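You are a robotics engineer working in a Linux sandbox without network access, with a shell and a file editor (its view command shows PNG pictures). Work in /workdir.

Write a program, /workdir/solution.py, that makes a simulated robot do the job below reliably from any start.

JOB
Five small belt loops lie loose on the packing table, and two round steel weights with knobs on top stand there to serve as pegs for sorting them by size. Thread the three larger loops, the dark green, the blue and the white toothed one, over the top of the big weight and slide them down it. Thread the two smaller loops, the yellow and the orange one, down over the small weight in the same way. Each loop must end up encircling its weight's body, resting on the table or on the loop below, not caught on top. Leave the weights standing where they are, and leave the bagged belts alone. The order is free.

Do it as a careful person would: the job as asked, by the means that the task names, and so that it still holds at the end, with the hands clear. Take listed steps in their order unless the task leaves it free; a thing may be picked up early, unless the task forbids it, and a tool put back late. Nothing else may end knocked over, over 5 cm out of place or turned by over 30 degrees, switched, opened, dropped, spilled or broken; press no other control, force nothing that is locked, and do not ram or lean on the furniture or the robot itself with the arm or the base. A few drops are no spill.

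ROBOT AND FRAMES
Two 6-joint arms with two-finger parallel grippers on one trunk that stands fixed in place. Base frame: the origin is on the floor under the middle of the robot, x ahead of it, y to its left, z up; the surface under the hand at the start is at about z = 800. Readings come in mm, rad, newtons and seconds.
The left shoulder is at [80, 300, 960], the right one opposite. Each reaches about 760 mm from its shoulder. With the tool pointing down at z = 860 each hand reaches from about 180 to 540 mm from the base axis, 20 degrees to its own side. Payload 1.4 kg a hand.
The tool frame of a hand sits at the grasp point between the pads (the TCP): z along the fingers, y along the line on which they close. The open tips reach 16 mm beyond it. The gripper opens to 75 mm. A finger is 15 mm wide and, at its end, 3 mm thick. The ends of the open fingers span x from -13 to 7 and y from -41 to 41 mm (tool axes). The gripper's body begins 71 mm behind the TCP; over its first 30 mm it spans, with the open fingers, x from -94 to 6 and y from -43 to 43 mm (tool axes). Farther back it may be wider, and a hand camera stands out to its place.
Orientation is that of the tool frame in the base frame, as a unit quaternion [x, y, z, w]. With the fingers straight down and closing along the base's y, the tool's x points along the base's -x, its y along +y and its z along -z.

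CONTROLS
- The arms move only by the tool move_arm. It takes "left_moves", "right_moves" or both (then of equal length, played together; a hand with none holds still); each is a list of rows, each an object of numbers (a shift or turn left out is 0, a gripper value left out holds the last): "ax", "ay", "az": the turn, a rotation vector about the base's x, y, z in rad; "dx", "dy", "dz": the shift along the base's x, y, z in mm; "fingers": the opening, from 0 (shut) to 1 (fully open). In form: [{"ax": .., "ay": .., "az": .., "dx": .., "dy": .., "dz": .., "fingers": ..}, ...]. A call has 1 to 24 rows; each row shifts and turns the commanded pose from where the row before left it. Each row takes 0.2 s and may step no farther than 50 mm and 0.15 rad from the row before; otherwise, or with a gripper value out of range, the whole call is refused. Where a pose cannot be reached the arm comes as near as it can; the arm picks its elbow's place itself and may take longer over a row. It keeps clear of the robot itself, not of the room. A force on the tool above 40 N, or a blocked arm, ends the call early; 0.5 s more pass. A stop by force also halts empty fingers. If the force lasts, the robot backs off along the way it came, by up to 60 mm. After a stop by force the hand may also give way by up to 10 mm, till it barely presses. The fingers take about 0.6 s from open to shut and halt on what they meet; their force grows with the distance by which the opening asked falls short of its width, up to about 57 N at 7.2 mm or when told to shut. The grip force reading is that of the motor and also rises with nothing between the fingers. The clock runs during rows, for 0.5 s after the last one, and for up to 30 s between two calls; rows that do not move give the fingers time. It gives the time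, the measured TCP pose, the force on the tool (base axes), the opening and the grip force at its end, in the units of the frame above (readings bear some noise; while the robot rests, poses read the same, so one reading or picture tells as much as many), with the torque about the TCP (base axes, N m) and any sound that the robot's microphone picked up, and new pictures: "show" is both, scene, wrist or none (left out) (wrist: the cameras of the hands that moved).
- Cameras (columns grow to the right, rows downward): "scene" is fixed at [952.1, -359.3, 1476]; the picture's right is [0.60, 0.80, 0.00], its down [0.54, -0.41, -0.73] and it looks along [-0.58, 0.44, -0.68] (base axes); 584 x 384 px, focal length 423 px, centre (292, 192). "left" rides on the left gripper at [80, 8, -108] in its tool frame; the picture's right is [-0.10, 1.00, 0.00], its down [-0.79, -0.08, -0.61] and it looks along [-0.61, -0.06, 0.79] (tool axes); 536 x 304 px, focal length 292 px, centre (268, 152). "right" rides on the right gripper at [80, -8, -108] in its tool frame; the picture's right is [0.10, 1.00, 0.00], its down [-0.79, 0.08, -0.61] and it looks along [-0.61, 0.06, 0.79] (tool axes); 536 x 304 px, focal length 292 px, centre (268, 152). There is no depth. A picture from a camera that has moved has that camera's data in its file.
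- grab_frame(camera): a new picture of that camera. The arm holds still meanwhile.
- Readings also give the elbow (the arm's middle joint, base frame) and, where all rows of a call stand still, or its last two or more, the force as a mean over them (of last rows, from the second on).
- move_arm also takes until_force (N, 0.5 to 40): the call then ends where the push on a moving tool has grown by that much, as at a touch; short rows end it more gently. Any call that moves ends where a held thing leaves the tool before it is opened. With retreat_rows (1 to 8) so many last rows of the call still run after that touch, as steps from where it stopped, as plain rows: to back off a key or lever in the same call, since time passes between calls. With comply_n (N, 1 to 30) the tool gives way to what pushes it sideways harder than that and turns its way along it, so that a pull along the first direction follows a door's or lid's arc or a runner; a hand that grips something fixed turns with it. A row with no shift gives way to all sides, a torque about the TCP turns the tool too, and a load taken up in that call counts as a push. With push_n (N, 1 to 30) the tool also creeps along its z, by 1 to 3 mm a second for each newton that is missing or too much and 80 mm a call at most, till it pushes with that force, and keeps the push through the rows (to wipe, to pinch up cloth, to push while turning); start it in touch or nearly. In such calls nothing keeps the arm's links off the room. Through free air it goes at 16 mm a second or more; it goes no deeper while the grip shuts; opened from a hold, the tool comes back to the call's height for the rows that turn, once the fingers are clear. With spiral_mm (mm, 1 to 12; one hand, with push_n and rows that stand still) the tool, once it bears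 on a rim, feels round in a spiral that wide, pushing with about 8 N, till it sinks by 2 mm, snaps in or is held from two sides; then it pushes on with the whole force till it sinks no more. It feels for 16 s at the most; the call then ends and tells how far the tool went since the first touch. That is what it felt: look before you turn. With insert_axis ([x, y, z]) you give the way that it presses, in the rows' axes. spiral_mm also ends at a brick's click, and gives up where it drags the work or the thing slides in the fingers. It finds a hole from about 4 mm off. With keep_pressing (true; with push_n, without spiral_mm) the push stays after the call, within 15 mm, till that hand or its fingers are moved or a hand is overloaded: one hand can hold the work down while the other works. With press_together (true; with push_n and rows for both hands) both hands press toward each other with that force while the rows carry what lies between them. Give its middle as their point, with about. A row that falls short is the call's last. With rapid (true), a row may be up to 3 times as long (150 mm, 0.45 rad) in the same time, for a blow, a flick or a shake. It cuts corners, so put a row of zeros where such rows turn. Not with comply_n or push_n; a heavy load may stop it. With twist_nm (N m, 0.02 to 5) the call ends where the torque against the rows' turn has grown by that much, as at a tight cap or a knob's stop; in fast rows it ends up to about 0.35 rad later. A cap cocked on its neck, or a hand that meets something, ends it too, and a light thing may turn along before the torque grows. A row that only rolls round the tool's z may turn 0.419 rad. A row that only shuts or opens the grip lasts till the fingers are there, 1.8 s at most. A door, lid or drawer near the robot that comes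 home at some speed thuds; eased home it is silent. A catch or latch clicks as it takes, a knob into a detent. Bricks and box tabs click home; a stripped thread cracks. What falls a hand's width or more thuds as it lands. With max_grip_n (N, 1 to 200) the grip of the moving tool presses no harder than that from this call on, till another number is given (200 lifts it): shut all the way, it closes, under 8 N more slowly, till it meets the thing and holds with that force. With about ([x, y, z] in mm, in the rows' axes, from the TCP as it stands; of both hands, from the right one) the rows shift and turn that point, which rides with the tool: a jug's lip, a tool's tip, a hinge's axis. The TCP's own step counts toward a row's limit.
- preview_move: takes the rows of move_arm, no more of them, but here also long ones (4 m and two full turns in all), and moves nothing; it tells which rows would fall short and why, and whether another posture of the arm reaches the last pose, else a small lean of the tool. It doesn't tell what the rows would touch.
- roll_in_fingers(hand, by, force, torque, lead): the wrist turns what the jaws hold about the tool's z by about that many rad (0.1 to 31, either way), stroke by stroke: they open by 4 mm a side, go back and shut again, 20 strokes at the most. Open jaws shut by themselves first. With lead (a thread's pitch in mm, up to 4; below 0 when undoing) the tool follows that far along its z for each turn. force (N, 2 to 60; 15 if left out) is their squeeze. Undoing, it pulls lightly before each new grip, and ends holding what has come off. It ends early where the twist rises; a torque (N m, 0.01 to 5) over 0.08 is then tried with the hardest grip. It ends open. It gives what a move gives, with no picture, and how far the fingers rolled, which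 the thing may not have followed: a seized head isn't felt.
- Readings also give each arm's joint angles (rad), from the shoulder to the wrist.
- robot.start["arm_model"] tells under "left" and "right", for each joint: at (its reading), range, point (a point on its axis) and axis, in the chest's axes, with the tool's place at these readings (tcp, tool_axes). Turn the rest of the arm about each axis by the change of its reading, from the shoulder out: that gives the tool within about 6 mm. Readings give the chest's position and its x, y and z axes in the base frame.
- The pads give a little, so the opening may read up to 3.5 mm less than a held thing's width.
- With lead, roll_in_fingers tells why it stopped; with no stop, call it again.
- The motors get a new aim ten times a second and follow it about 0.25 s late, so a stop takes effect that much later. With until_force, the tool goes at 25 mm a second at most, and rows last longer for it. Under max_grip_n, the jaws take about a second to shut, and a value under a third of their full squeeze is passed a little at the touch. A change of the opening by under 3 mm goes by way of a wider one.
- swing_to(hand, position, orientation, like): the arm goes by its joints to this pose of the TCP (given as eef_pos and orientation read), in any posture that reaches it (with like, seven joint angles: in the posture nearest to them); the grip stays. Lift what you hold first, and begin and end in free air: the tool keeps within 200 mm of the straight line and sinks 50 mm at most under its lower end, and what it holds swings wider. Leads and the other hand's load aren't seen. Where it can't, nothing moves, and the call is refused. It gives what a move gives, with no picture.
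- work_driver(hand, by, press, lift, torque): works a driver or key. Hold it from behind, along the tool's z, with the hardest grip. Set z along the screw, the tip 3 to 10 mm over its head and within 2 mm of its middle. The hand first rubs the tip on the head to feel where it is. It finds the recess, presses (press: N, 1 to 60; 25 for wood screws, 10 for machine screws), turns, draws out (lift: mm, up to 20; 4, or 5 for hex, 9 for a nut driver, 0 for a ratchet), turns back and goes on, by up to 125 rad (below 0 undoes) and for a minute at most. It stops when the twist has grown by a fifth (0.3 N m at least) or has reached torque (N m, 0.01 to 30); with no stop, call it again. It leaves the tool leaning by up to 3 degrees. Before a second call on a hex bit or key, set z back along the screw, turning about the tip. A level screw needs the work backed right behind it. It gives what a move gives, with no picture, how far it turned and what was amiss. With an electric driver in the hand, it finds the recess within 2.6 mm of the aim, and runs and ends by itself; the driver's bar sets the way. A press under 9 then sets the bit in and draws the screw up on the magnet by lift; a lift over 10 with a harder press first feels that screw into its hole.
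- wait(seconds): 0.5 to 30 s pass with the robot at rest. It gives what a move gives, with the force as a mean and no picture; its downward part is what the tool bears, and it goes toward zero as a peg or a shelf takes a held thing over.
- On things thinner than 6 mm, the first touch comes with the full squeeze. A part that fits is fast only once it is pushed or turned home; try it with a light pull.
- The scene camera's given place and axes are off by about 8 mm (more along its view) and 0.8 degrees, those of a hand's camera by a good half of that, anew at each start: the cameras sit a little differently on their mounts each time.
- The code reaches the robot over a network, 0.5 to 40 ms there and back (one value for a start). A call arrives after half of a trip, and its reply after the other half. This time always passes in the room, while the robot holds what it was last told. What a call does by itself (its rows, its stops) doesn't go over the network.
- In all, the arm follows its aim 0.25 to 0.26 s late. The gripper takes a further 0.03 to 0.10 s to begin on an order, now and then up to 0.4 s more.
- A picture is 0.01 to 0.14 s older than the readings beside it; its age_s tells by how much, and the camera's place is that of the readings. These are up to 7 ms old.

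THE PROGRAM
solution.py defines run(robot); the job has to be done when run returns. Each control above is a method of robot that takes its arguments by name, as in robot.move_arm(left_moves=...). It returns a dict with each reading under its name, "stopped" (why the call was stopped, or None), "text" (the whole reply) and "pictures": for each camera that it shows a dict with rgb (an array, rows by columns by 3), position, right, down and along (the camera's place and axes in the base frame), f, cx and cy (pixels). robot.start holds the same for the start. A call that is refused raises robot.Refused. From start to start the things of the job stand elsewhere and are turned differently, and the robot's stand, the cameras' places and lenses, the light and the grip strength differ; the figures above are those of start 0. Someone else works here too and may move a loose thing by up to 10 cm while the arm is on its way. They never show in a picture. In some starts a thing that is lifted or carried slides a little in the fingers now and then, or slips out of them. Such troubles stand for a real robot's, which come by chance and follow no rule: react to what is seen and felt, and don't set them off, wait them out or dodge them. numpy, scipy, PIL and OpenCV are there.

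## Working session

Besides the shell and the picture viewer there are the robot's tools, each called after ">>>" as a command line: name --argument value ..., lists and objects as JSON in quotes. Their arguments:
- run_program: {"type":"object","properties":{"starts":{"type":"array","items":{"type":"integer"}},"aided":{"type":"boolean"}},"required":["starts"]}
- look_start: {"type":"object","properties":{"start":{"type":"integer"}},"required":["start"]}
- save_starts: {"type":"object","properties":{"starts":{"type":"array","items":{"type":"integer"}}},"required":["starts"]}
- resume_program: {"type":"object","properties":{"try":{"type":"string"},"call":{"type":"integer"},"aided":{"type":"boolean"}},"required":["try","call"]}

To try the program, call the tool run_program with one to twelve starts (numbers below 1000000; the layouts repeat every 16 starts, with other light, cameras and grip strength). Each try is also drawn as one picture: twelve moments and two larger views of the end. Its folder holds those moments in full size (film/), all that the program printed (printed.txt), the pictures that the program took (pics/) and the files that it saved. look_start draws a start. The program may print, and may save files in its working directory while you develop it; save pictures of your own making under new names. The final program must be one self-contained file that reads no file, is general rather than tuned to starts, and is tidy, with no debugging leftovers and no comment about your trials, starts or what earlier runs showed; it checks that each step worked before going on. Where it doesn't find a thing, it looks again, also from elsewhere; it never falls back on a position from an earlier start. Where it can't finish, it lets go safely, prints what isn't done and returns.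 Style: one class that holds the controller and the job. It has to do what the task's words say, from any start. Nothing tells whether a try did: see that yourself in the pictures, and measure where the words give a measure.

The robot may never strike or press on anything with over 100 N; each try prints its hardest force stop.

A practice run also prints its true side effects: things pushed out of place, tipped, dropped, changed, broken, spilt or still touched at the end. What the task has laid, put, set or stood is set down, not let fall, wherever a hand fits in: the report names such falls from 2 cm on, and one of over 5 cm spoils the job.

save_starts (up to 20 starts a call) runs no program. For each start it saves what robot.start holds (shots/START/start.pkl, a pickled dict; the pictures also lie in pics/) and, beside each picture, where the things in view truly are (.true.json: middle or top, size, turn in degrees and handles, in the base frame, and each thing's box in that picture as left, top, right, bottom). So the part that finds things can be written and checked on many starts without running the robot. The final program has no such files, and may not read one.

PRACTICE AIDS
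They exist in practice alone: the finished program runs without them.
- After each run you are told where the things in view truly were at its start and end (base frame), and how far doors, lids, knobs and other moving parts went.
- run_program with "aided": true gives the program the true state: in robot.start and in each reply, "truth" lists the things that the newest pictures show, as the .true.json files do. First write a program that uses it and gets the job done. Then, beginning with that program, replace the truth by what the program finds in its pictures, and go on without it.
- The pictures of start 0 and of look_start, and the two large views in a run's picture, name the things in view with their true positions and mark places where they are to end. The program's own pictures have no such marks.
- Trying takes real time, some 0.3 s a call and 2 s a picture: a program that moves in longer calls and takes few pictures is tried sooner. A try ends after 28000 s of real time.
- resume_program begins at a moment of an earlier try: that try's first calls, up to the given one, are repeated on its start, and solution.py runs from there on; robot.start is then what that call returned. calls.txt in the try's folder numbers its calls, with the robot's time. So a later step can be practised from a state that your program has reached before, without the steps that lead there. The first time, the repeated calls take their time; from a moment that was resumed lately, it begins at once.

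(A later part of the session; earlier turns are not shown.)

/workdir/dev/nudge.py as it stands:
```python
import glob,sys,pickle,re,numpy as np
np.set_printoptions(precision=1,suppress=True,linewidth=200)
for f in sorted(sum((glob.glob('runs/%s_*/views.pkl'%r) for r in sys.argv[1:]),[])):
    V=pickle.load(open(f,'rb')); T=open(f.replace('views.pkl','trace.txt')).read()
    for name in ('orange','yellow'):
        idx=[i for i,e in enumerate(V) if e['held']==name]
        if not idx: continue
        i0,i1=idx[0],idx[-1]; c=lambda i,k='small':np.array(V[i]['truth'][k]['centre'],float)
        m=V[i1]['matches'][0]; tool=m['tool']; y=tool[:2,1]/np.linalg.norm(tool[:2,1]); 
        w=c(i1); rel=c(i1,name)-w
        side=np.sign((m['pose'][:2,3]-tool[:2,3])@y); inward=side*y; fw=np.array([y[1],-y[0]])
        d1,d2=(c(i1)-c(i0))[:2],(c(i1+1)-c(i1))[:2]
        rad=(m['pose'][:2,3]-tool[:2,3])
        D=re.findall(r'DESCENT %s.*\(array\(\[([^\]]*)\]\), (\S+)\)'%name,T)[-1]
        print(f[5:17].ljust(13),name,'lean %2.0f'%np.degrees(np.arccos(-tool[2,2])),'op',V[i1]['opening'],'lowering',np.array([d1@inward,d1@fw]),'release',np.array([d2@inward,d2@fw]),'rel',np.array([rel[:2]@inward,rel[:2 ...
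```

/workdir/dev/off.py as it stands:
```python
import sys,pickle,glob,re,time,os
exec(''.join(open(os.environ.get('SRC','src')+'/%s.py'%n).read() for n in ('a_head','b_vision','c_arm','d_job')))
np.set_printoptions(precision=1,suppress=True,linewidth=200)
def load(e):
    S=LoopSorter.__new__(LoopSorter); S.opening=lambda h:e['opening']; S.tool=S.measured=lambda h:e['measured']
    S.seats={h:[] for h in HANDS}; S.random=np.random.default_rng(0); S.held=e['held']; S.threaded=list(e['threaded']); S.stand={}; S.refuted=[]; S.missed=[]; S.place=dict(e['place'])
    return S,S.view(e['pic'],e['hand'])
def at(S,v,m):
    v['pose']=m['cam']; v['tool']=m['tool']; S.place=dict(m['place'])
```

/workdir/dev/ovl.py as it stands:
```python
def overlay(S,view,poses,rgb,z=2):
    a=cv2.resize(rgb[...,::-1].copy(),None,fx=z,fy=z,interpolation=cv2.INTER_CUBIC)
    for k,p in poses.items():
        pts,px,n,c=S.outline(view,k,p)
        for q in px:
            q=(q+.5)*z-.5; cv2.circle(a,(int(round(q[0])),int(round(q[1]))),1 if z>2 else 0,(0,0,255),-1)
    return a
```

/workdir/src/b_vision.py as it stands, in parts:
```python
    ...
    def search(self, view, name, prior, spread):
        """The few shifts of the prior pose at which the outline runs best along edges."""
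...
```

View /workdir/runs/030_start48/film.png

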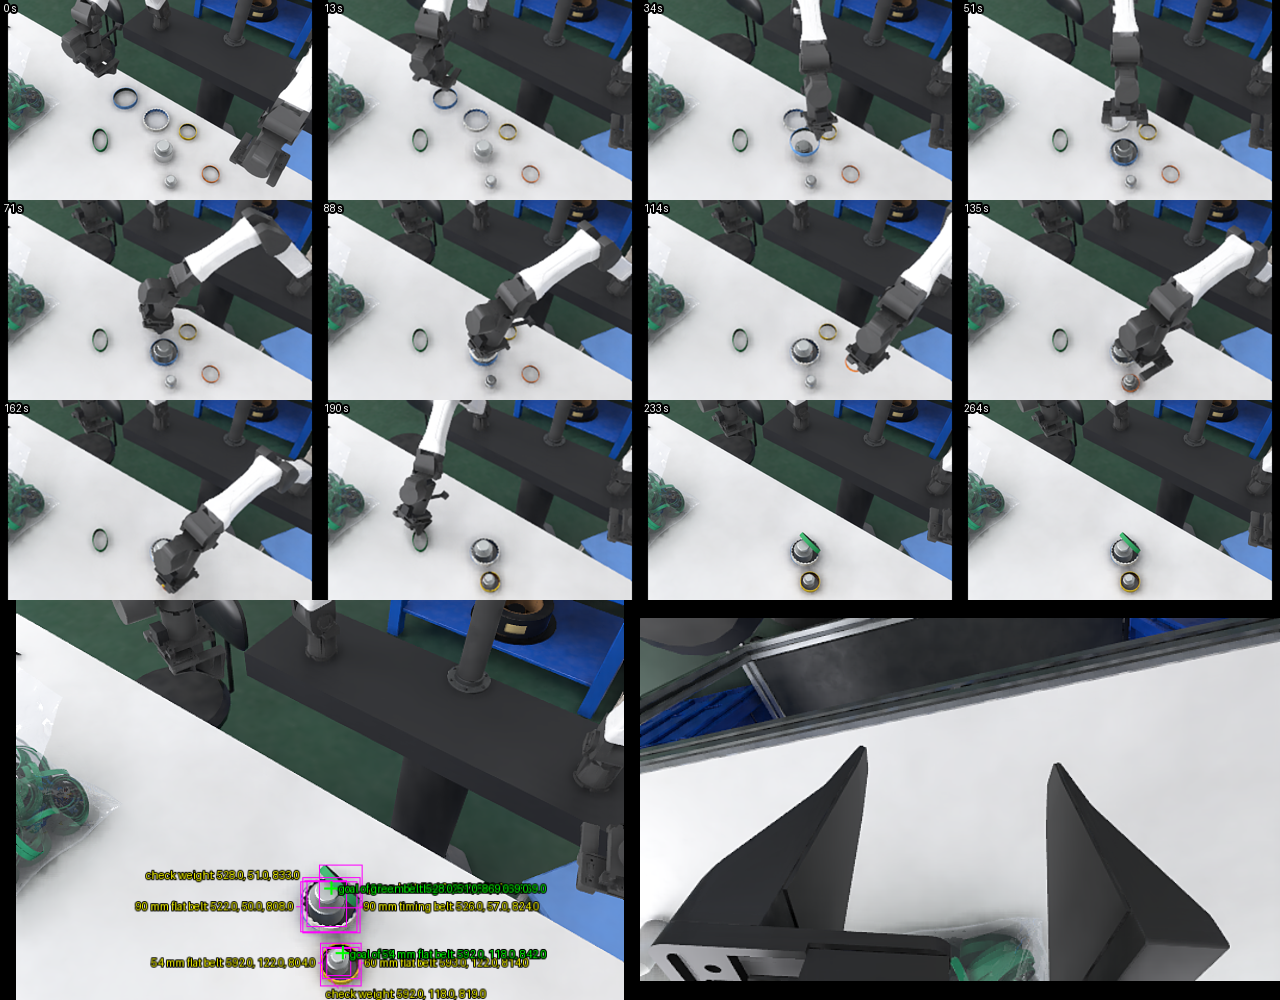

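View /workdir/runs/030_start120/film.png

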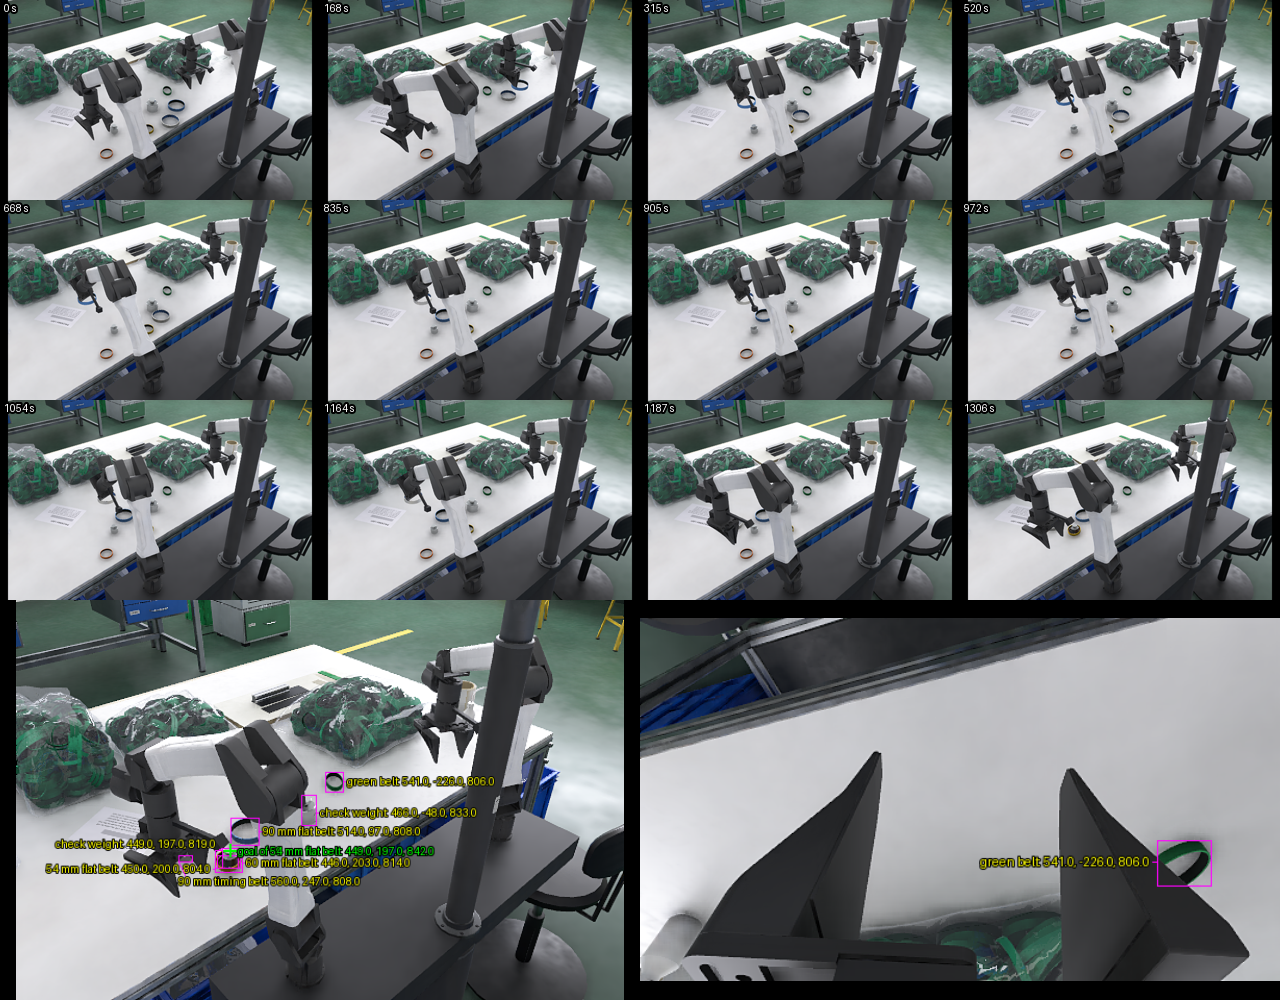

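```bash
cd /workdir; python3 dev/vw.py 030:120 3 13; python3 dev/nudge.py 030 | cut -c1-130; grep -n "big" runs/030_start120/trace.txt | sed -e 's/  */ /g' | awk -F: '{print $2}' | awk '$1>=50 && $1<=130' | cut -c1-120
```

```text
030_start109  orange lean 18 op 1.4 lowering [0. 0.] release [ 4.5 -0.3] rel [-1.  -1.7 -5. ] room 0.3  12. 
030_start109  yellow lean 24 op 1.4 lowering [0. 0.] release [ 0.9 -0.3] rel [-1.9  0.7 -3. ] room 3.8  10.6
030_start112  orange lean 24 op 6.0 lowering [0. 0.] release [3.9 0.7] rel [-1.8 -1.3 -3. ] room 1.6  12. 
030_start112  yellow lean 23 op 1.2 lowering [0. 0.] release [2. 0.] rel [-1. -0. -5.] room 4.1  10.6
030_start113  orange lean 24 op 1.4 lowering [0. 0.] release [5.  0.6] rel [-1.9 -1.2 -4. ] room 0.1  12. 
030_start113  yellow lean 23 op 1.6 lowering [0. 0.] release [0. 0.] rel [-1.4 -0.4  0. ] room 2.6  10.6
030_start114  orange lean  4 op 6.4 lowering [0. 0.] release [ 0.6 -0.8] rel [-3.6 -0.4 -5. ] room 0.6  12. 
030_start114  yellow lean  6 op 1.6 lowering [0. 0.] release [1.4 0.1] rel [-1.4 -0.1 -5. ] room 3.6  10.6
030_start115  orange lean  2 op 1.6 lowering [0. 0.] release [ 4.1 -0.4] rel [-3.8 -1.8 -3. ] room 0.7  12. 
030_start115  yellow lean  2 op 1.6 lowering [0. 0.] release [0. 0.] rel [-2.7 -0.7  2. ] room 3.3  10.6
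030_start116  orange lean 17 op 5.9 lowering [0. 0.] release [ 6.1 -0.1] rel [-1.2 -0.8 -2. ] room 1.0  12. 
030_start116  yellow lean 18 op 4.0 lowering [0. 0.] release [-2.  0.] rel [-2. -2. -4.] room 3.4  10.6
030_start117  orange lean 18 op 1.2 lowering [0. 0.] release [0. 0.] rel [-1.   0.2 -3. ] room 0.5  12. 
030_start117  yellow lean 18 op 4.0 lowering [0. 0.] release [3.1 0.5] rel [-0.3 -2.  -3. ] room 3.5  10.6
030_start118  orange lean 35 op 1.2 lowering [0. 0.] release [ 2.2 -0.1] rel [-0.9  0.5 -4. ] room 1.1  12. 
030_start118  yellow lean 30 op 1.2 lowering [0. 0.] release [0. 0.] rel [-3. -3. -5.] room 3.3  10.6
030_start119  orange lean 16 op 4.5 lowering [0. 0.] release [-5.5 -1.4] rel [-3.6 -0.2  1. ] room 0.7  17.8
030_start119  yellow lean  1 op 5.8 lowering [0. 0.] release [ 1.3 -0.6] rel [ -3.5   0.9 -12. ] room 2.5   4. 
030_start120  orange lean  1 op 1.4 lowering [0. 0.] release [3.  0.5] rel [-3.1  0.5 -2. ] room 0.1  12. 
030_start120  yellow lean  1 op 2.2 lowering [0. 0.] release [1.  0.2] rel [-1.6 -2.3 -1. ] room 3.3  10.6
030_start121  orange lean 27 op 1.4 lowering [0. 0.] release [4.4 0.5] rel [-1.3 -0.6 -6. ] room 1.0  12. 
030_start121  yellow lean 30 op 1.4 lowering [0. 0.] release [0. 0.] rel [-1.  0. -3.] room 4.1  10.6
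030_start48/  orange lean 25 op 6.0 lowering [0. 0.] release [3.9 0.7] rel [-1.8 -1.3 -3. ] room 1.6  12. 
030_start48/  yellow lean 24 op 1.5 lowering [0. 0.] release [2.  0.3] rel [-1.  -0.2 -3. ] room 3.1  10.6
 50 166.4 match v20 big 0.30 [ 19.1 -70.8 -2.6] [ 2. 0.2 -0. ] n 187 sp 28.8
 50 166.4 discover v20 right big [464.8 -47.5 800. ] 0 [466.0, -48.0, 833.0] 0
 50 166.4 SETBACK the big weight is not where it was
 59 180.2 discover v22 None big [ 398.2 -214.2 800. ] 0 [466.0, -48.0, 833.0] 0
 61 191.1 match v23 big 0.20 [ 5.6 16.4 -0.1] [ 0. -0. 0.] n 217 sp 15.0
 79 217.4 match v27 big 0.27 [-10. 38.7 2. ] [-0.1 0. 0. ] n 226 sp 15.0
 88 233.0 match v29 big 0.00 [0. 0. 0.] [0. 0. 0.] n 171 sp 14.4
 88 233.0 discover v29 right big False False [466.0, -48.0, 833.0] 0
 89 233.0 discover v30 None big [706. 365.1 800. ] 0 [466.0, -48.0, 833.0] 0
 91 245.9 match v31 big 0.53 [-56. 6.9 -3.1] [-2.4 5.3 0. ] n 63 sp 24.8
 91 245.9 SETBACK the big weight is out of reach with this grip
115 297.6 match v35 big 0.18 [18.3 8.7 2.1] [-0.4 0.4 -0. ] n 231 sp 12.3
115 297.6 discover v35 left big False False [466.0, -48.0, 833.0] 0
116 297.6 discover v36 None big [712.1 363.2 800. ] 0 [466.0, -48.0, 833.0] 0
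118 305.1 match v37 big 0.24 [34.7 -8.4 3.6] [0.4 0.7 0. ] n 230 sp 12.4
118 305.1 discover v37 left big [658.1 276.3 800. ] 0 [466.0, -48.0, 833.0] 0
120 309.9 match v38 big 0.35 [24.5 16.2 3.1] [1. 0.8 0. ] n 229 sp 13.0
120 309.9 discover v38 left big False False [466.0, -48.0, 833.0] 0
121 309.9 discover v39 None big [681.1 332.4 800. ] 0 [466.0, -48.0, 833.0] 0
121 309.9 SETBACK the big weight is not where it was
130 327.4 discover v41 None big [715.7 350.4 800. ] 0 [466.0, -48.0, 833.0] 0
```

View /workdir/view/s.png

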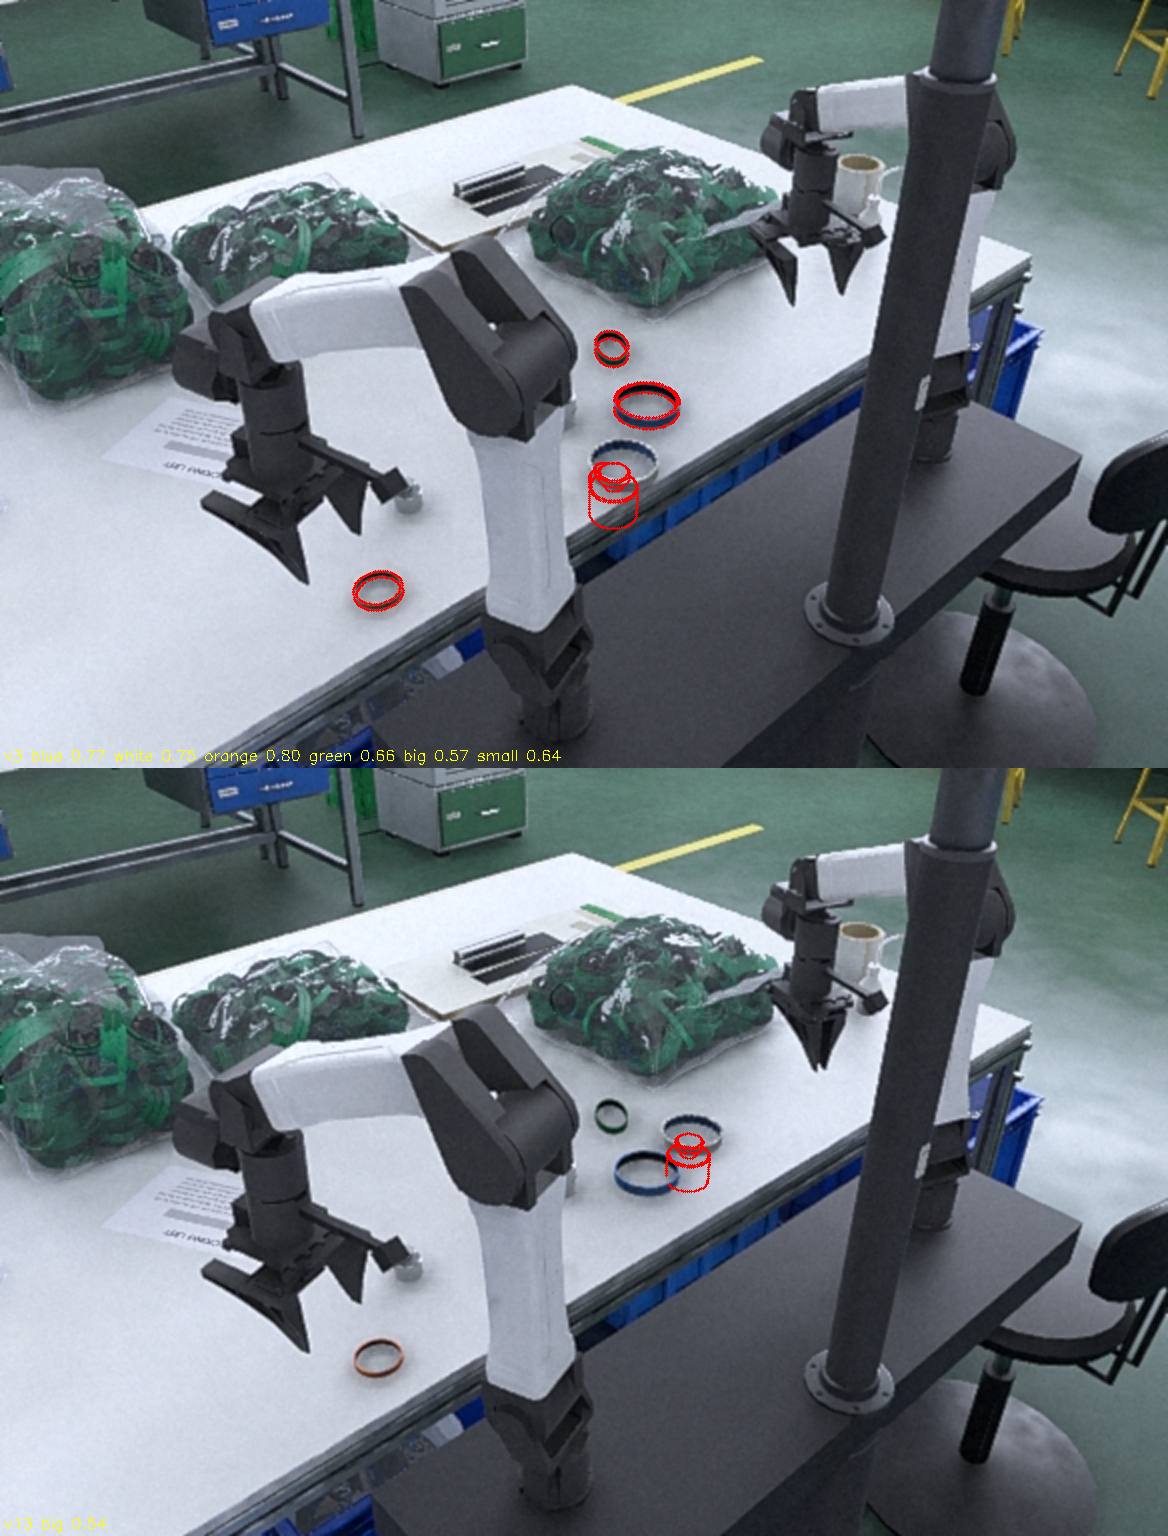

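>>> save_starts --starts '[200,201,202,203,204,205,206,207,208,209,210,211,212,213,214,215,216,217,218,219]'

```text
shots/200: start.pkl, pics/000_scene.true.json, pics/000_right.true.json, pics/000_left.true.json
shots/201: start.pkl, pics/000_scene.true.json, pics/000_right.true.json, pics/000_left.true.json
shots/202: start.pkl, pics/000_scene.true.json, pics/000_right.true.json, pics/000_left.true.json
shots/203: start.pkl, pics/000_scene.true.json, pics/000_right.true.json, pics/000_left.true.json
shots/204: start.pkl, pics/000_scene.true.json, pics/000_right.true.json, pics/000_left.true.json
shots/205: start.pkl, pics/000_scene.true.json, pics/000_right.true.json, pics/000_left.true.json
shots/206: start.pkl, pics/000_scene.true.json, pics/000_right.true.json, pics/000_left.true.json
shots/207: start.pkl, pics/000_scene.true.json, pics/000_right.true.json, pics/000_left.true.json
shots/208: start.pkl, pics/000_scene.true.json, pics/000_right.true.json, pics/000_left.true.json
shots/209: start.pkl, pics/000_scene.true.json, pics/000_right.true.json, pics/000_left.true.json
shots/210: start.pkl, pics/000_scene.true.json, pics/000_right.true.json, pics/000_left.true.json
shots/211: start.pkl, pics/000_scene.true.json, pics/000_right.true.json, pics/000_left.true.json
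shots/212: start.pkl, pics/000_scene.true.json, pics/000_right.true.json, pics/000_left.true.json
shots/213: start.pkl, pics/000_scene.true.json, pics/000_right.true.json, pics/000_left.true.json
shots/214: start.pkl, pics/000_scene.true.json, pics/000_right.true.json, pics/000_left.true.json
shots/215: start.pkl, pics/000_scene.true.json, pics/000_right.true.json, pics/000_left.true.json
shots/216: start.pkl, pics/000_scene.true.json, pics/000_right.true.json, pics/000_left.true.json
shots/217: start.pkl, pics/000_scene.true.json, pics/000_right.true.json, pics/000_left.true.json
shots/218: start.pkl, pics/000_scene.true.json, pics/000_right.true.json, pics/000_left.true.json
shots/219: start.pkl, pics/000_scene.true.json, pics/000_right.true.json, pics/000_left.true.json
```

```bash
cd /workdir; python3 - <<'E'
import glob,json,re
R={}
for f in glob.glob('runs/*/pics/000_scene.json')+glob.glob('shots/*/pics/000_scene.json'):
    st=int(re.search(r'(?:start|shots/)(\d+)',f)[1]); d=json.load(open(f)); R[st]=d
import numpy as np
for k in sorted(R,key=lambda k:(k%16,k)):
    d=R[k]; p=d.get('position') or d.get('camera',{}).get('position'); print(k%16,k,np.round(p).astype(int),end=' | ')
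E
```

```text
0 0 [ 952 -359 1476] | 0 16 [1019  728 1659] | 0 32 [1099 -156 1387] | 0 48 [ 857  274 1612] | 0 112 [1232 -416 1698] | 0 208 [ 804 -328 1622] | 1 1 [1011 -286 1531] | 1 33 [1200  -32 1902] | 1 113 [1172  108 1386] | 1 209 [1075  171 1507] | 2 2 [ 992 -171 1481] | 2 34 [ 745 -370 1598] | 2 50 [ 850  276 1579] | 2 114 [1042  128 1422] | 2 210 [ 839 -378 1526] | 3 3 [ 920  212 1639] | 3 19 [ 991 -307 1523] | 3 35 [ 893 -198 1665] | 3 51 [ 971 -111 1617] | 3 115 [1041 -353 1426] | 3 211 [ 939  -53 1655] | 4 4 [1104   89 1466] | 4 20 [1058   -6 1524] | 4 36 [1070 -277 1396] | 4 100 [1124 -655 1637] | 4 116 [ 917   27 1666] | 4 212 [ 919 -188 1618] | 5 5 [1057 -126 1528] | 5 21 [ 883  335 1640] | 5 37 [1051  418 1417] | 5 53 [1050 -278 1465] | 5 101 [ 925  222 1650] | 5 117 [ 546 -513 1613] | 5 213 [1013 -232 1535] | 6 6 [ 982  -11 1638] | 6 22 [1047 -330 1476] | 6 38 [ 748  554 1556] | 6 102 [1086 -312 1433] | 6 118 [1044  357 1455] | 6 214 [1135  510 1815] | 7 7 [ 969  459 1495] | 7 23 [1140  505 1842] | 7 39 [1150   15 1444] | 7 55 [1080  318 1459] | 7 103 [1305   49 1818] | 7 119 [1764    6 1879] | 7 215 [ 898  482 1546] | 8 8 [ 843 -486 1987] | 8 24 [ 811 -607 1932] | 8 40 [ 871 -473 1476] | 8 56 [ 876 -511 1425] | 8 104 [ 634 -398 1703] | 8 120 [-433  713 1655] | 8 200 [1200  596 1640] | 8 216 [1002  122 1550] | 9 9 [ 726 -460 1626] | 9 41 [1023  163 1633] | 9 105 [ 831 -614 1401] | 9 121 [ 854  531 1570] | 9 201 [1084 -257 1510] | 9 217 [ 886  426 1627] | 10 10 [ 678 -410 1650] | 10 26 [ 586 -487 1619] | 10 42 [ 933 -393 1517] | 10 106 [1018 -146 1562] | 10 202 [1169   -2 1386] | 10 218 [1057  280 1461] | 11 11 [ 800 -534 1941] | 11 27 [ 389 -448 1672] | 11 59 [1608 -525 1803] | 11 107 [ 840 -376 1549] | 11 203 [1084   14 1429] | 11 219 [ 877 -370 1520]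 | 12 12 [1275 -426 1600] | 12 28 [ 926   39 1594] | 12 60 [ 837 -425 1514] | 12 108 [ 930 -309 1506] | 12 204 [1295  441 1561] | 13 13 [ 861 -521 1442] | 13 29 [1046 -249 1457] | 13 109 [1023  363 1412] | 13 205 [1090 -315 1897] | 14 14 [ 919  -39 1644] | 14 30 [ 913 -137 1634] | 14 110 [ 780  369 1624] | 14 206 [1254   23 1817] | 15 15 [ 996 -326 1546] | 15 31 [1032 -200 1568] | 15 47 [ 890 -529 1481] | 15 111 [ 974 -298 1582] | 15 207 [ 917 -223 1661] | 
```

```bash
cd /workdir; cat > dev/t_share.py <<'E'
exec(open('dev/off.py').read())
import collections
R=collections.defaultdict(list)
for f in sorted(glob.glob('runs/0[2-9]*/views.pkl')):
    if int(f[5:8])<25: continue
    V=pickle.load(open(f,'rb'))
    for i,e in enumerate(V):
        by=collections.defaultdict(list)
        for m in e['matches']: by[m['name']].append(m)
        for name,ms in by.items():
            t=e['truth'].get(name) or next((w['truth'][name] for w in V if name in w['truth']),None)
            if t is None or name==e['held']: continue
            good=[m['share'] for m in ms if norm(m['pose'][:2,3]-t['centre'][:2])<35]
            bad=[(m['share'],m) for m in ms if norm(m['pose'][:2,3]-t['centre'][:2])>60]
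            kind=('scene' if e['hand'] is None else 'hand')+(' disc' if len(ms)>1 or ms[0]['spread'][0]==14 else ' foll' if ms[0]['spread'][0]>9 else ' close')
            if good: R[name,kind,'true'].append(max(good))
            if bad: R[name,kind,'false'].append(max(b[0] for b in bad))
for k in sorted(R): print(k,len(R[k]),np.array2string(np.percentile(R[k],[0,2,10,50,90,98,100]),precision=2))
E
python3 dev/t_share.py
```

```text
('big', 'hand close', 'true') 346 [0.   0.6  0.67 0.74 0.79 0.82 0.85]
('big', 'hand disc', 'false') 94 [0.   0.   0.   0.41 0.5  0.58 0.68]
('big', 'hand disc', 'true') 4 [0.   0.03 0.16 0.63 0.73 0.74 0.74]
('big', 'hand foll', 'false') 6 [0.2  0.21 0.24 0.33 0.47 0.52 0.53]
('big', 'hand foll', 'true') 318 [0.09 0.6  0.67 0.77 0.84 0.86 0.87]
('big', 'scene disc', 'false') 50 [0.47 0.48 0.5  0.52 0.54 0.57 0.59]
('big', 'scene disc', 'true') 42 [0.66 0.68 0.69 0.74 0.77 0.8  0.82]
('blue', 'hand close', 'false') 2 [0.   0.   0.   0.02 0.04 0.04 0.04]
('blue', 'hand close', 'true') 69 [0.55 0.56 0.63 0.74 0.83 0.83 0.84]
('blue', 'hand disc', 'false') 2 [0.08 0.09 0.11 0.23 0.35 0.38 0.38]
('blue', 'hand disc', 'true') 3 [0.71 0.71 0.71 0.73 0.75 0.75 0.75]
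('blue', 'hand foll', 'true') 71 [0.54 0.57 0.62 0.71 0.76 0.79 0.83]
('blue', 'scene disc', 'false') 2 [0.13 0.14 0.15 0.2  0.25 0.26 0.26]
('blue', 'scene disc', 'true') 45 [0.2  0.62 0.7  0.78 0.83 0.85 0.86]
('green', 'hand close', 'false') 1 [0.03 0.03 0.03 0.03 0.03 0.03 0.03]
('green', 'hand close', 'true') 73 [0.12 0.54 0.62 0.75 0.86 0.88 0.88]
('green', 'hand disc', 'false') 1 [0.42 0.42 0.42 0.42 0.42 0.42 0.42]
('green', 'hand disc', 'true') 1 [0.52 0.52 0.52 0.52 0.52 0.52 0.52]
('green', 'hand foll', 'true') 86 [0.28 0.36 0.71 0.83 0.87 0.89 0.89]
('green', 'scene disc', 'false') 21 [0.08 0.08 0.09 0.11 0.16 0.22 0.25]
('green', 'scene disc', 'true') 47 [0.24 0.48 0.69 0.82 0.86 0.88 0.89]
('orange', 'hand close', 'false') 1 [0. 0. 0. 0. 0. 0. 0.]
('orange', 'hand close', 'true') 67 [0.51 0.69 0.75 0.82 0.86 0.87 0.88]
('orange', 'hand disc', 'true') 5 [0.72 0.72 0.74 0.8  0.83 0.83 0.84]
('orange', 'hand foll', 'true') 81 [0.3  0.45 0.67 0.77 0.86 0.9  0.9 ]
('orange', 'scene disc', 'false') 1 [0.42 0.42 0.42 0.42 0.42 0.42 0.42]
('orange', 'scene disc', 'true') 48 [0.14 0.22 0.69 0.8  0.84 0.85 0.85]
('small', 'hand close', 'false') 1 [0.25 0.25 0.25 0.25 0.25 0.25 0.25]
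('small', 'hand close', 'true') 208 [0.   0.47 0.56 0.66 0.74 0.78 0.81]
('small', 'hand disc', 'false') 14 [0.   0.   0.   0.37 0.43 0.5  0.53]
('small', 'hand disc', 'true') 4 [0.42 0.42 0.43 0.52 0.68 0.72 0.73]
('small', 'hand foll', 'false') 5 [0.18 0.18 0.19 0.21 0.38 0.4  0.4 ]
('small', 'hand foll', 'true') 247 [0.   0.39 0.59 0.7  0.75 0.77 0.8 ]
('small', 'scene disc', 'false') 39 [0.   0.15 0.37 0.51 0.63 0.7  0.7 ]
('small', 'scene disc', 'true') 45 [0.5  0.55 0.7  0.75 0.81 0.83 0.83]
('white', 'hand close', 'false') 1 [0.05 0.05 0.05 0.05 0.05 0.05 0.05]
('white', 'hand close', 'true') 67 [0.46 0.54 0.58 0.63 0.69 0.71 0.71]
('white', 'hand disc', 'false') 2 [0.43 0.43 0.43 0.46 0.49 0.49 0.49]
('white', 'hand disc', 'true') 2 [0.61 0.61 0.61 0.64 0.66 0.67 0.67]
('white', 'hand foll', 'true') 82 [0.48 0.57 0.66 0.7  0.73 0.75 0.75]
('white', 'scene disc', 'false') 35 [0.1  0.11 0.2  0.63 0.75 0.78 0.78]
('white', 'scene disc', 'true') 43 [0.58 0.58 0.63 0.67 0.73 0.73 0.73]
('yellow', 'hand close', 'false') 1 [0. 0. 0. 0. 0. 0. 0.]
('yellow', 'hand close', 'true') 67 [0.54 0.62 0.67 0.74 0.82 0.83 0.85]
('yellow', 'hand disc', 'false') 1 [0. 0. 0. 0. 0. 0. 0.]
('yellow', 'hand disc', 'true') 4 [0.56 0.57 0.6  0.77 0.85 0.85 0.86]
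('yellow', 'hand foll', 'true') 133 [0.25 0.53 0.6  0.75 0.85 0.87 0.88]
('yellow', 'scene disc', 'true') 47 [0.14 0.16 0.6  0.7  0.77 0.78 0.8 ]
```

```bash
cd /workdir; cat > solution.py <<'E'
import numpy as np
def run(robot):
    def say(tag,r):
        t=[x for x in r.get('truth') or [] if x['name']=='green belt']
        print(tag,r['right_eef_pos'],r['right_opening'],[(x['centre'],x['tilt']) for x in t])
    say('start',robot.move_arm(right_moves=[{'dx':0.0}],show='wrist'))
    for i in range(9):
        say(i,robot.move_arm(right_moves=[{'dz':4.0}],show='wrist'))
E
sed -n 136,143p runs/030_start48/calls.txt
```

```text
136 219.3 s move_arm
137 221.2 s move_arm
138 221.9 s move_arm
139 223.5 s move_arm
140 224.4 s move_arm
141 225.9 s move_arm
142 227.9 s move_arm
143 228.6 s move_arm
```

>>> resume_program --try "030_start48" --call 140 --aided true

```text
start 48: the program ran to its end; ended at 232 s after 10 calls; force stops 0; side effects: none; picture: runs/032_start48/film.png
truly, at the start (base frame, mm): 60 mm flat belt middle [412.0, 70.0, 806.0], turned -34.0 degrees; check weight middle [592.0, 124.0, 819.0], turned -86.0 degrees; 54 mm flat belt middle [496.0, 207.0, 804.0], turned 77.0 degrees; 90 mm timing belt middle [438.0, -44.0, 808.0], turned 93.0 degrees; check weight middle [528.0, 51.0, 833.0], turned 10.0 degrees; 90 mm flat belt middle [429.0, -193.0, 808.0], turned -157.0 degrees; green belt middle [611.0, -147.0, 806.0], turned 49.0 degrees; packing list middle [790.0, 280.0, 800.0], its own corners [[736.0, 163.0, 800.0], [918.0, 268.0, 801.0], [844.0, 397.0, 800.0], [662.0, 292.0, 800.0]], 100% lying open
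truly, at the end (base frame, mm): 60 mm flat belt middle [593.0, 122.0, 814.0], turned -10.0 degrees; check weight middle [592.0, 118.0, 819.0], turned -84.0 degrees; 54 mm flat belt middle [592.0, 122.0, 804.0], turned 78.0 degrees; 90 mm timing belt middle [526.0, 57.0, 824.0], turned 101.0 degrees; check weight middle [528.0, 51.0, 833.0], turned 11.0 degrees; 90 mm flat belt middle [522.0, 50.0, 808.0], turned -132.0 degrees; green belt middle [529.0, 46.0, 850.0], turned 92.0 degrees; packing list middle [790.0, 280.0, 800.0], its own corners [[736.0, 163.0, 800.0], [918.0, 268.0, 801.0], [844.0, 397.0, 800.0], [662.0, 292.0, 800.0]], 100% lying open
start [537.5, 2.9, 859.1] 6.7 [([528.0, 47.0, 851.0], 2)]
0 [536.9, 2.3, 859.4] 6.7 [([528.0, 47.0, 851.0], 2)]
1 [536.3, 2.2, 860.9] 6.7 [([527.0, 46.0, 853.0], 1)]
2 [536.5, 2.0, 861.8] 6.7 [([527.0, 46.0, 853.0], 2)]
3 [536.2, 1.9, 863.8] 6.7 [([527.0, 46.0, 855.0], 2)]
4 [536.5, 1.7, 867.0] 6.7 [([527.0, 46.0, 858.0], 2)]
5 [536.3, 1.9, 868.0] 6.7 [([527.0, 46.0, 859.0], 2)]
6 [536.1, 1.8, 871.2] 6.7 [([527.0, 46.0, 862.0], 2)]
7 [535.8, 1.6, 874.3] 6.7 [([527.0, 46.0, 864.0], 2)]
8 [536.2, 1.5, 878.6] 6.7 [([529.0, 46.0, 850.0], 0)]
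```

```bash
cd /workdir; cat > solution.py <<'E'
import numpy as np
def run(robot):
    def say(tag,r):
        t=[x for x in r.get('truth') or [] if x['name']=='green belt' or x['name']=='check weight' and x['size'][0]>50]
        print(tag,r['right_eef_pos'],r['right_opening'],[(x['centre'],x['tilt']) for x in t])
    say('up',robot.move_arm(right_moves=[{'dz':6.0}]*3,show='wrist'))
    say('down',robot.move_arm(right_moves=[{'dz':-6.0}]*3,show='wrist'))
    say('open',robot.move_arm(right_moves=[{'fingers':11.7/75},{'dx':0.0}],show='wrist'))
    for i in range(4):
        say(i,robot.move_arm(right_moves=[{'dz':8.0}],show='wrist'))
E
```

```text
(no output)
```

>>> resume_program --try "030_start48" --call 140 --aided true

```text
start 48: the program ran to its end; ended at 231 s after 7 calls; force stops 0; side effects: none; picture: runs/033_start48/film.png
truly, at the start (base frame, mm): 60 mm flat belt middle [412.0, 70.0, 806.0], turned -34.0 degrees; check weight middle [592.0, 124.0, 819.0], turned -86.0 degrees; 54 mm flat belt middle [496.0, 207.0, 804.0], turned 77.0 degrees; 90 mm timing belt middle [438.0, -44.0, 808.0], turned 93.0 degrees; check weight middle [528.0, 51.0, 833.0], turned 10.0 degrees; 90 mm flat belt middle [429.0, -193.0, 808.0], turned -157.0 degrees; green belt middle [611.0, -147.0, 806.0], turned 49.0 degrees; packing list middle [790.0, 280.0, 800.0], its own corners [[736.0, 163.0, 800.0], [918.0, 268.0, 801.0], [844.0, 397.0, 800.0], [662.0, 292.0, 800.0]], 100% lying open
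truly, at the end (base frame, mm): 60 mm flat belt middle [593.0, 122.0, 814.0], turned -10.0 degrees; check weight middle [592.0, 118.0, 819.0], turned -84.0 degrees; 54 mm flat belt middle [592.0, 122.0, 804.0], turned 78.0 degrees; 90 mm timing belt middle [526.0, 57.0, 824.0], turned 101.0 degrees; check weight middle [528.0, 51.0, 833.0], turned 11.0 degrees; 90 mm flat belt middle [522.0, 50.0, 808.0], turned -132.0 degrees; green belt middle [528.0, 46.0, 850.0], turned 85.0 degrees; packing list middle [790.0, 280.0, 800.0], its own corners [[736.0, 163.0, 800.0], [918.0, 268.0, 801.0], [844.0, 397.0, 800.0], [662.0, 292.0, 800.0]], 100% lying open
up [536.2, 1.5, 862.9] 6.7 [([528.0, 51.0, 833.0], 0), ([527.0, 46.0, 854.0], 2)]
down [538.0, 2.6, 860.9] 6.7 [([528.0, 51.0, 833.0], 0), ([529.0, 47.0, 853.0], 2)]
open [537.8, 3.0, 861.0] 11.7 [([528.0, 51.0, 833.0], 0), ([528.0, 49.0, 853.0], 2)]
0 [536.7, 2.5, 861.7] 11.7 [([528.0, 51.0, 833.0], 0), ([527.0, 49.0, 853.0], 2)]
1 [536.6, 2.4, 866.0] 11.7 [([528.0, 51.0, 833.0], 0), ([527.0, 48.0, 857.0], 2)]
2 [535.9, 1.1, 869.3] 11.7 [([528.0, 51.0, 833.0], 0), ([528.0, 46.0, 850.0], 0)]
3 [535.0, 1.3, 875.3] 11.7 [([528.0, 51.0, 833.0], 0), ([528.0, 46.0, 850.0], 0)]
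```

```bash
cd /workdir; cat > solution.py <<'E'
import numpy as np
def run(robot):
    def say(tag,r):
        t=[x for x in r.get('truth') or [] if x['name']=='green belt' or x['name']=='check weight' and x['size'][0]>50]
        print(tag,r['right_eef_pos'],r['right_opening'],r['right_wrist_force'],[(x['centre'],x['tilt'],x.get('turn')) for x in t]); return r
    def go(tag,p,axes):
        r=R[0]
        for _ in range(4):
            d=(np.array(p)-r['right_eef_pos'])*axes
            if np.abs(d).max()<1.5: break
            r=robot.move_arm(right_moves=[dict(dx=d[0]/2,dy=d[1]/2,dz=d[2]/2)]*2)
        R[0]=say(tag,robot.move_arm(right_moves=[{'dx':0.0}],show='wrist'))
    R=[robot.start]; p=np.array(R[0]['right_eef_pos'])
    go('up',p+(0,2,9),1.0)
    go('+x',p+(7,2,9),1.0)
    go('-x',p+(-7,2,9),1.0)
    go('0',p+(0,2,9),1.0)
    go('up',p+(0,2,20),1.0)
E
```

```text
(no output)
```

>>> resume_program --try "030_start48" --call 140 --aided true

```text
start 48: the program ran to its end; ended at 245 s after 23 calls; force stops 0; side effects: none; picture: runs/034_start48/film.png
truly, at the start (base frame, mm): 60 mm flat belt middle [412.0, 70.0, 806.0], turned -34.0 degrees; check weight middle [592.0, 124.0, 819.0], turned -86.0 degrees; 54 mm flat belt middle [496.0, 207.0, 804.0], turned 77.0 degrees; 90 mm timing belt middle [438.0, -44.0, 808.0], turned 93.0 degrees; check weight middle [528.0, 51.0, 833.0], turned 10.0 degrees; 90 mm flat belt middle [429.0, -193.0, 808.0], turned -157.0 degrees; green belt middle [611.0, -147.0, 806.0], turned 49.0 degrees; packing list middle [790.0, 280.0, 800.0], its own corners [[736.0, 163.0, 800.0], [918.0, 268.0, 801.0], [844.0, 397.0, 800.0], [662.0, 292.0, 800.0]], 100% lying open
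truly, at the end (base frame, mm): 60 mm flat belt middle [593.0, 122.0, 814.0], turned -10.0 degrees; check weight middle [592.0, 118.0, 819.0], turned -84.0 degrees; 54 mm flat belt middle [592.0, 122.0, 804.0], turned 78.0 degrees; 90 mm timing belt middle [526.0, 57.0, 824.0], turned 101.0 degrees; check weight middle [528.0, 51.0, 833.0], turned 11.0 degrees; 90 mm flat belt middle [522.0, 50.0, 808.0], turned -132.0 degrees; green belt middle [527.0, 45.0, 850.0], turned 88.0 degrees; packing list middle [790.0, 280.0, 800.0], its own corners [[736.0, 163.0, 800.0], [918.0, 268.0, 801.0], [844.0, 397.0, 800.0], [662.0, 292.0, 800.0]], 100% lying open
up [540.2, 6.6, 872.8] 6.7 [-0.5, -0.3, 1.3] [([528.0, 51.0, 833.0], 0, None), ([529.0, 45.0, 850.0], 0, None)]
+x [544.6, 4.9, 867.4] 6.7 [-4.5, -2.6, -1.0] [([528.0, 51.0, 833.0], 0, None), ([529.0, 45.0, 850.0], 0, None)]
-x [531.3, 6.2, 871.1] 6.7 [4.4, 1.4, -0.7] [([528.0, 51.0, 833.0], 0, None), ([527.0, 45.0, 850.0], 0, None)]
0 [537.3, 4.0, 865.6] 6.7 [-1.5, -0.4, 0.9] [([528.0, 51.0, 833.0], 0, None), ([527.0, 45.0, 850.0], 0, None)]
up [538.0, 5.0, 879.7] 6.7 [-3.3, -1.2, -1.3] [([528.0, 51.0, 833.0], 0, None), ([527.0, 45.0, 850.0], 0, None)]
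```

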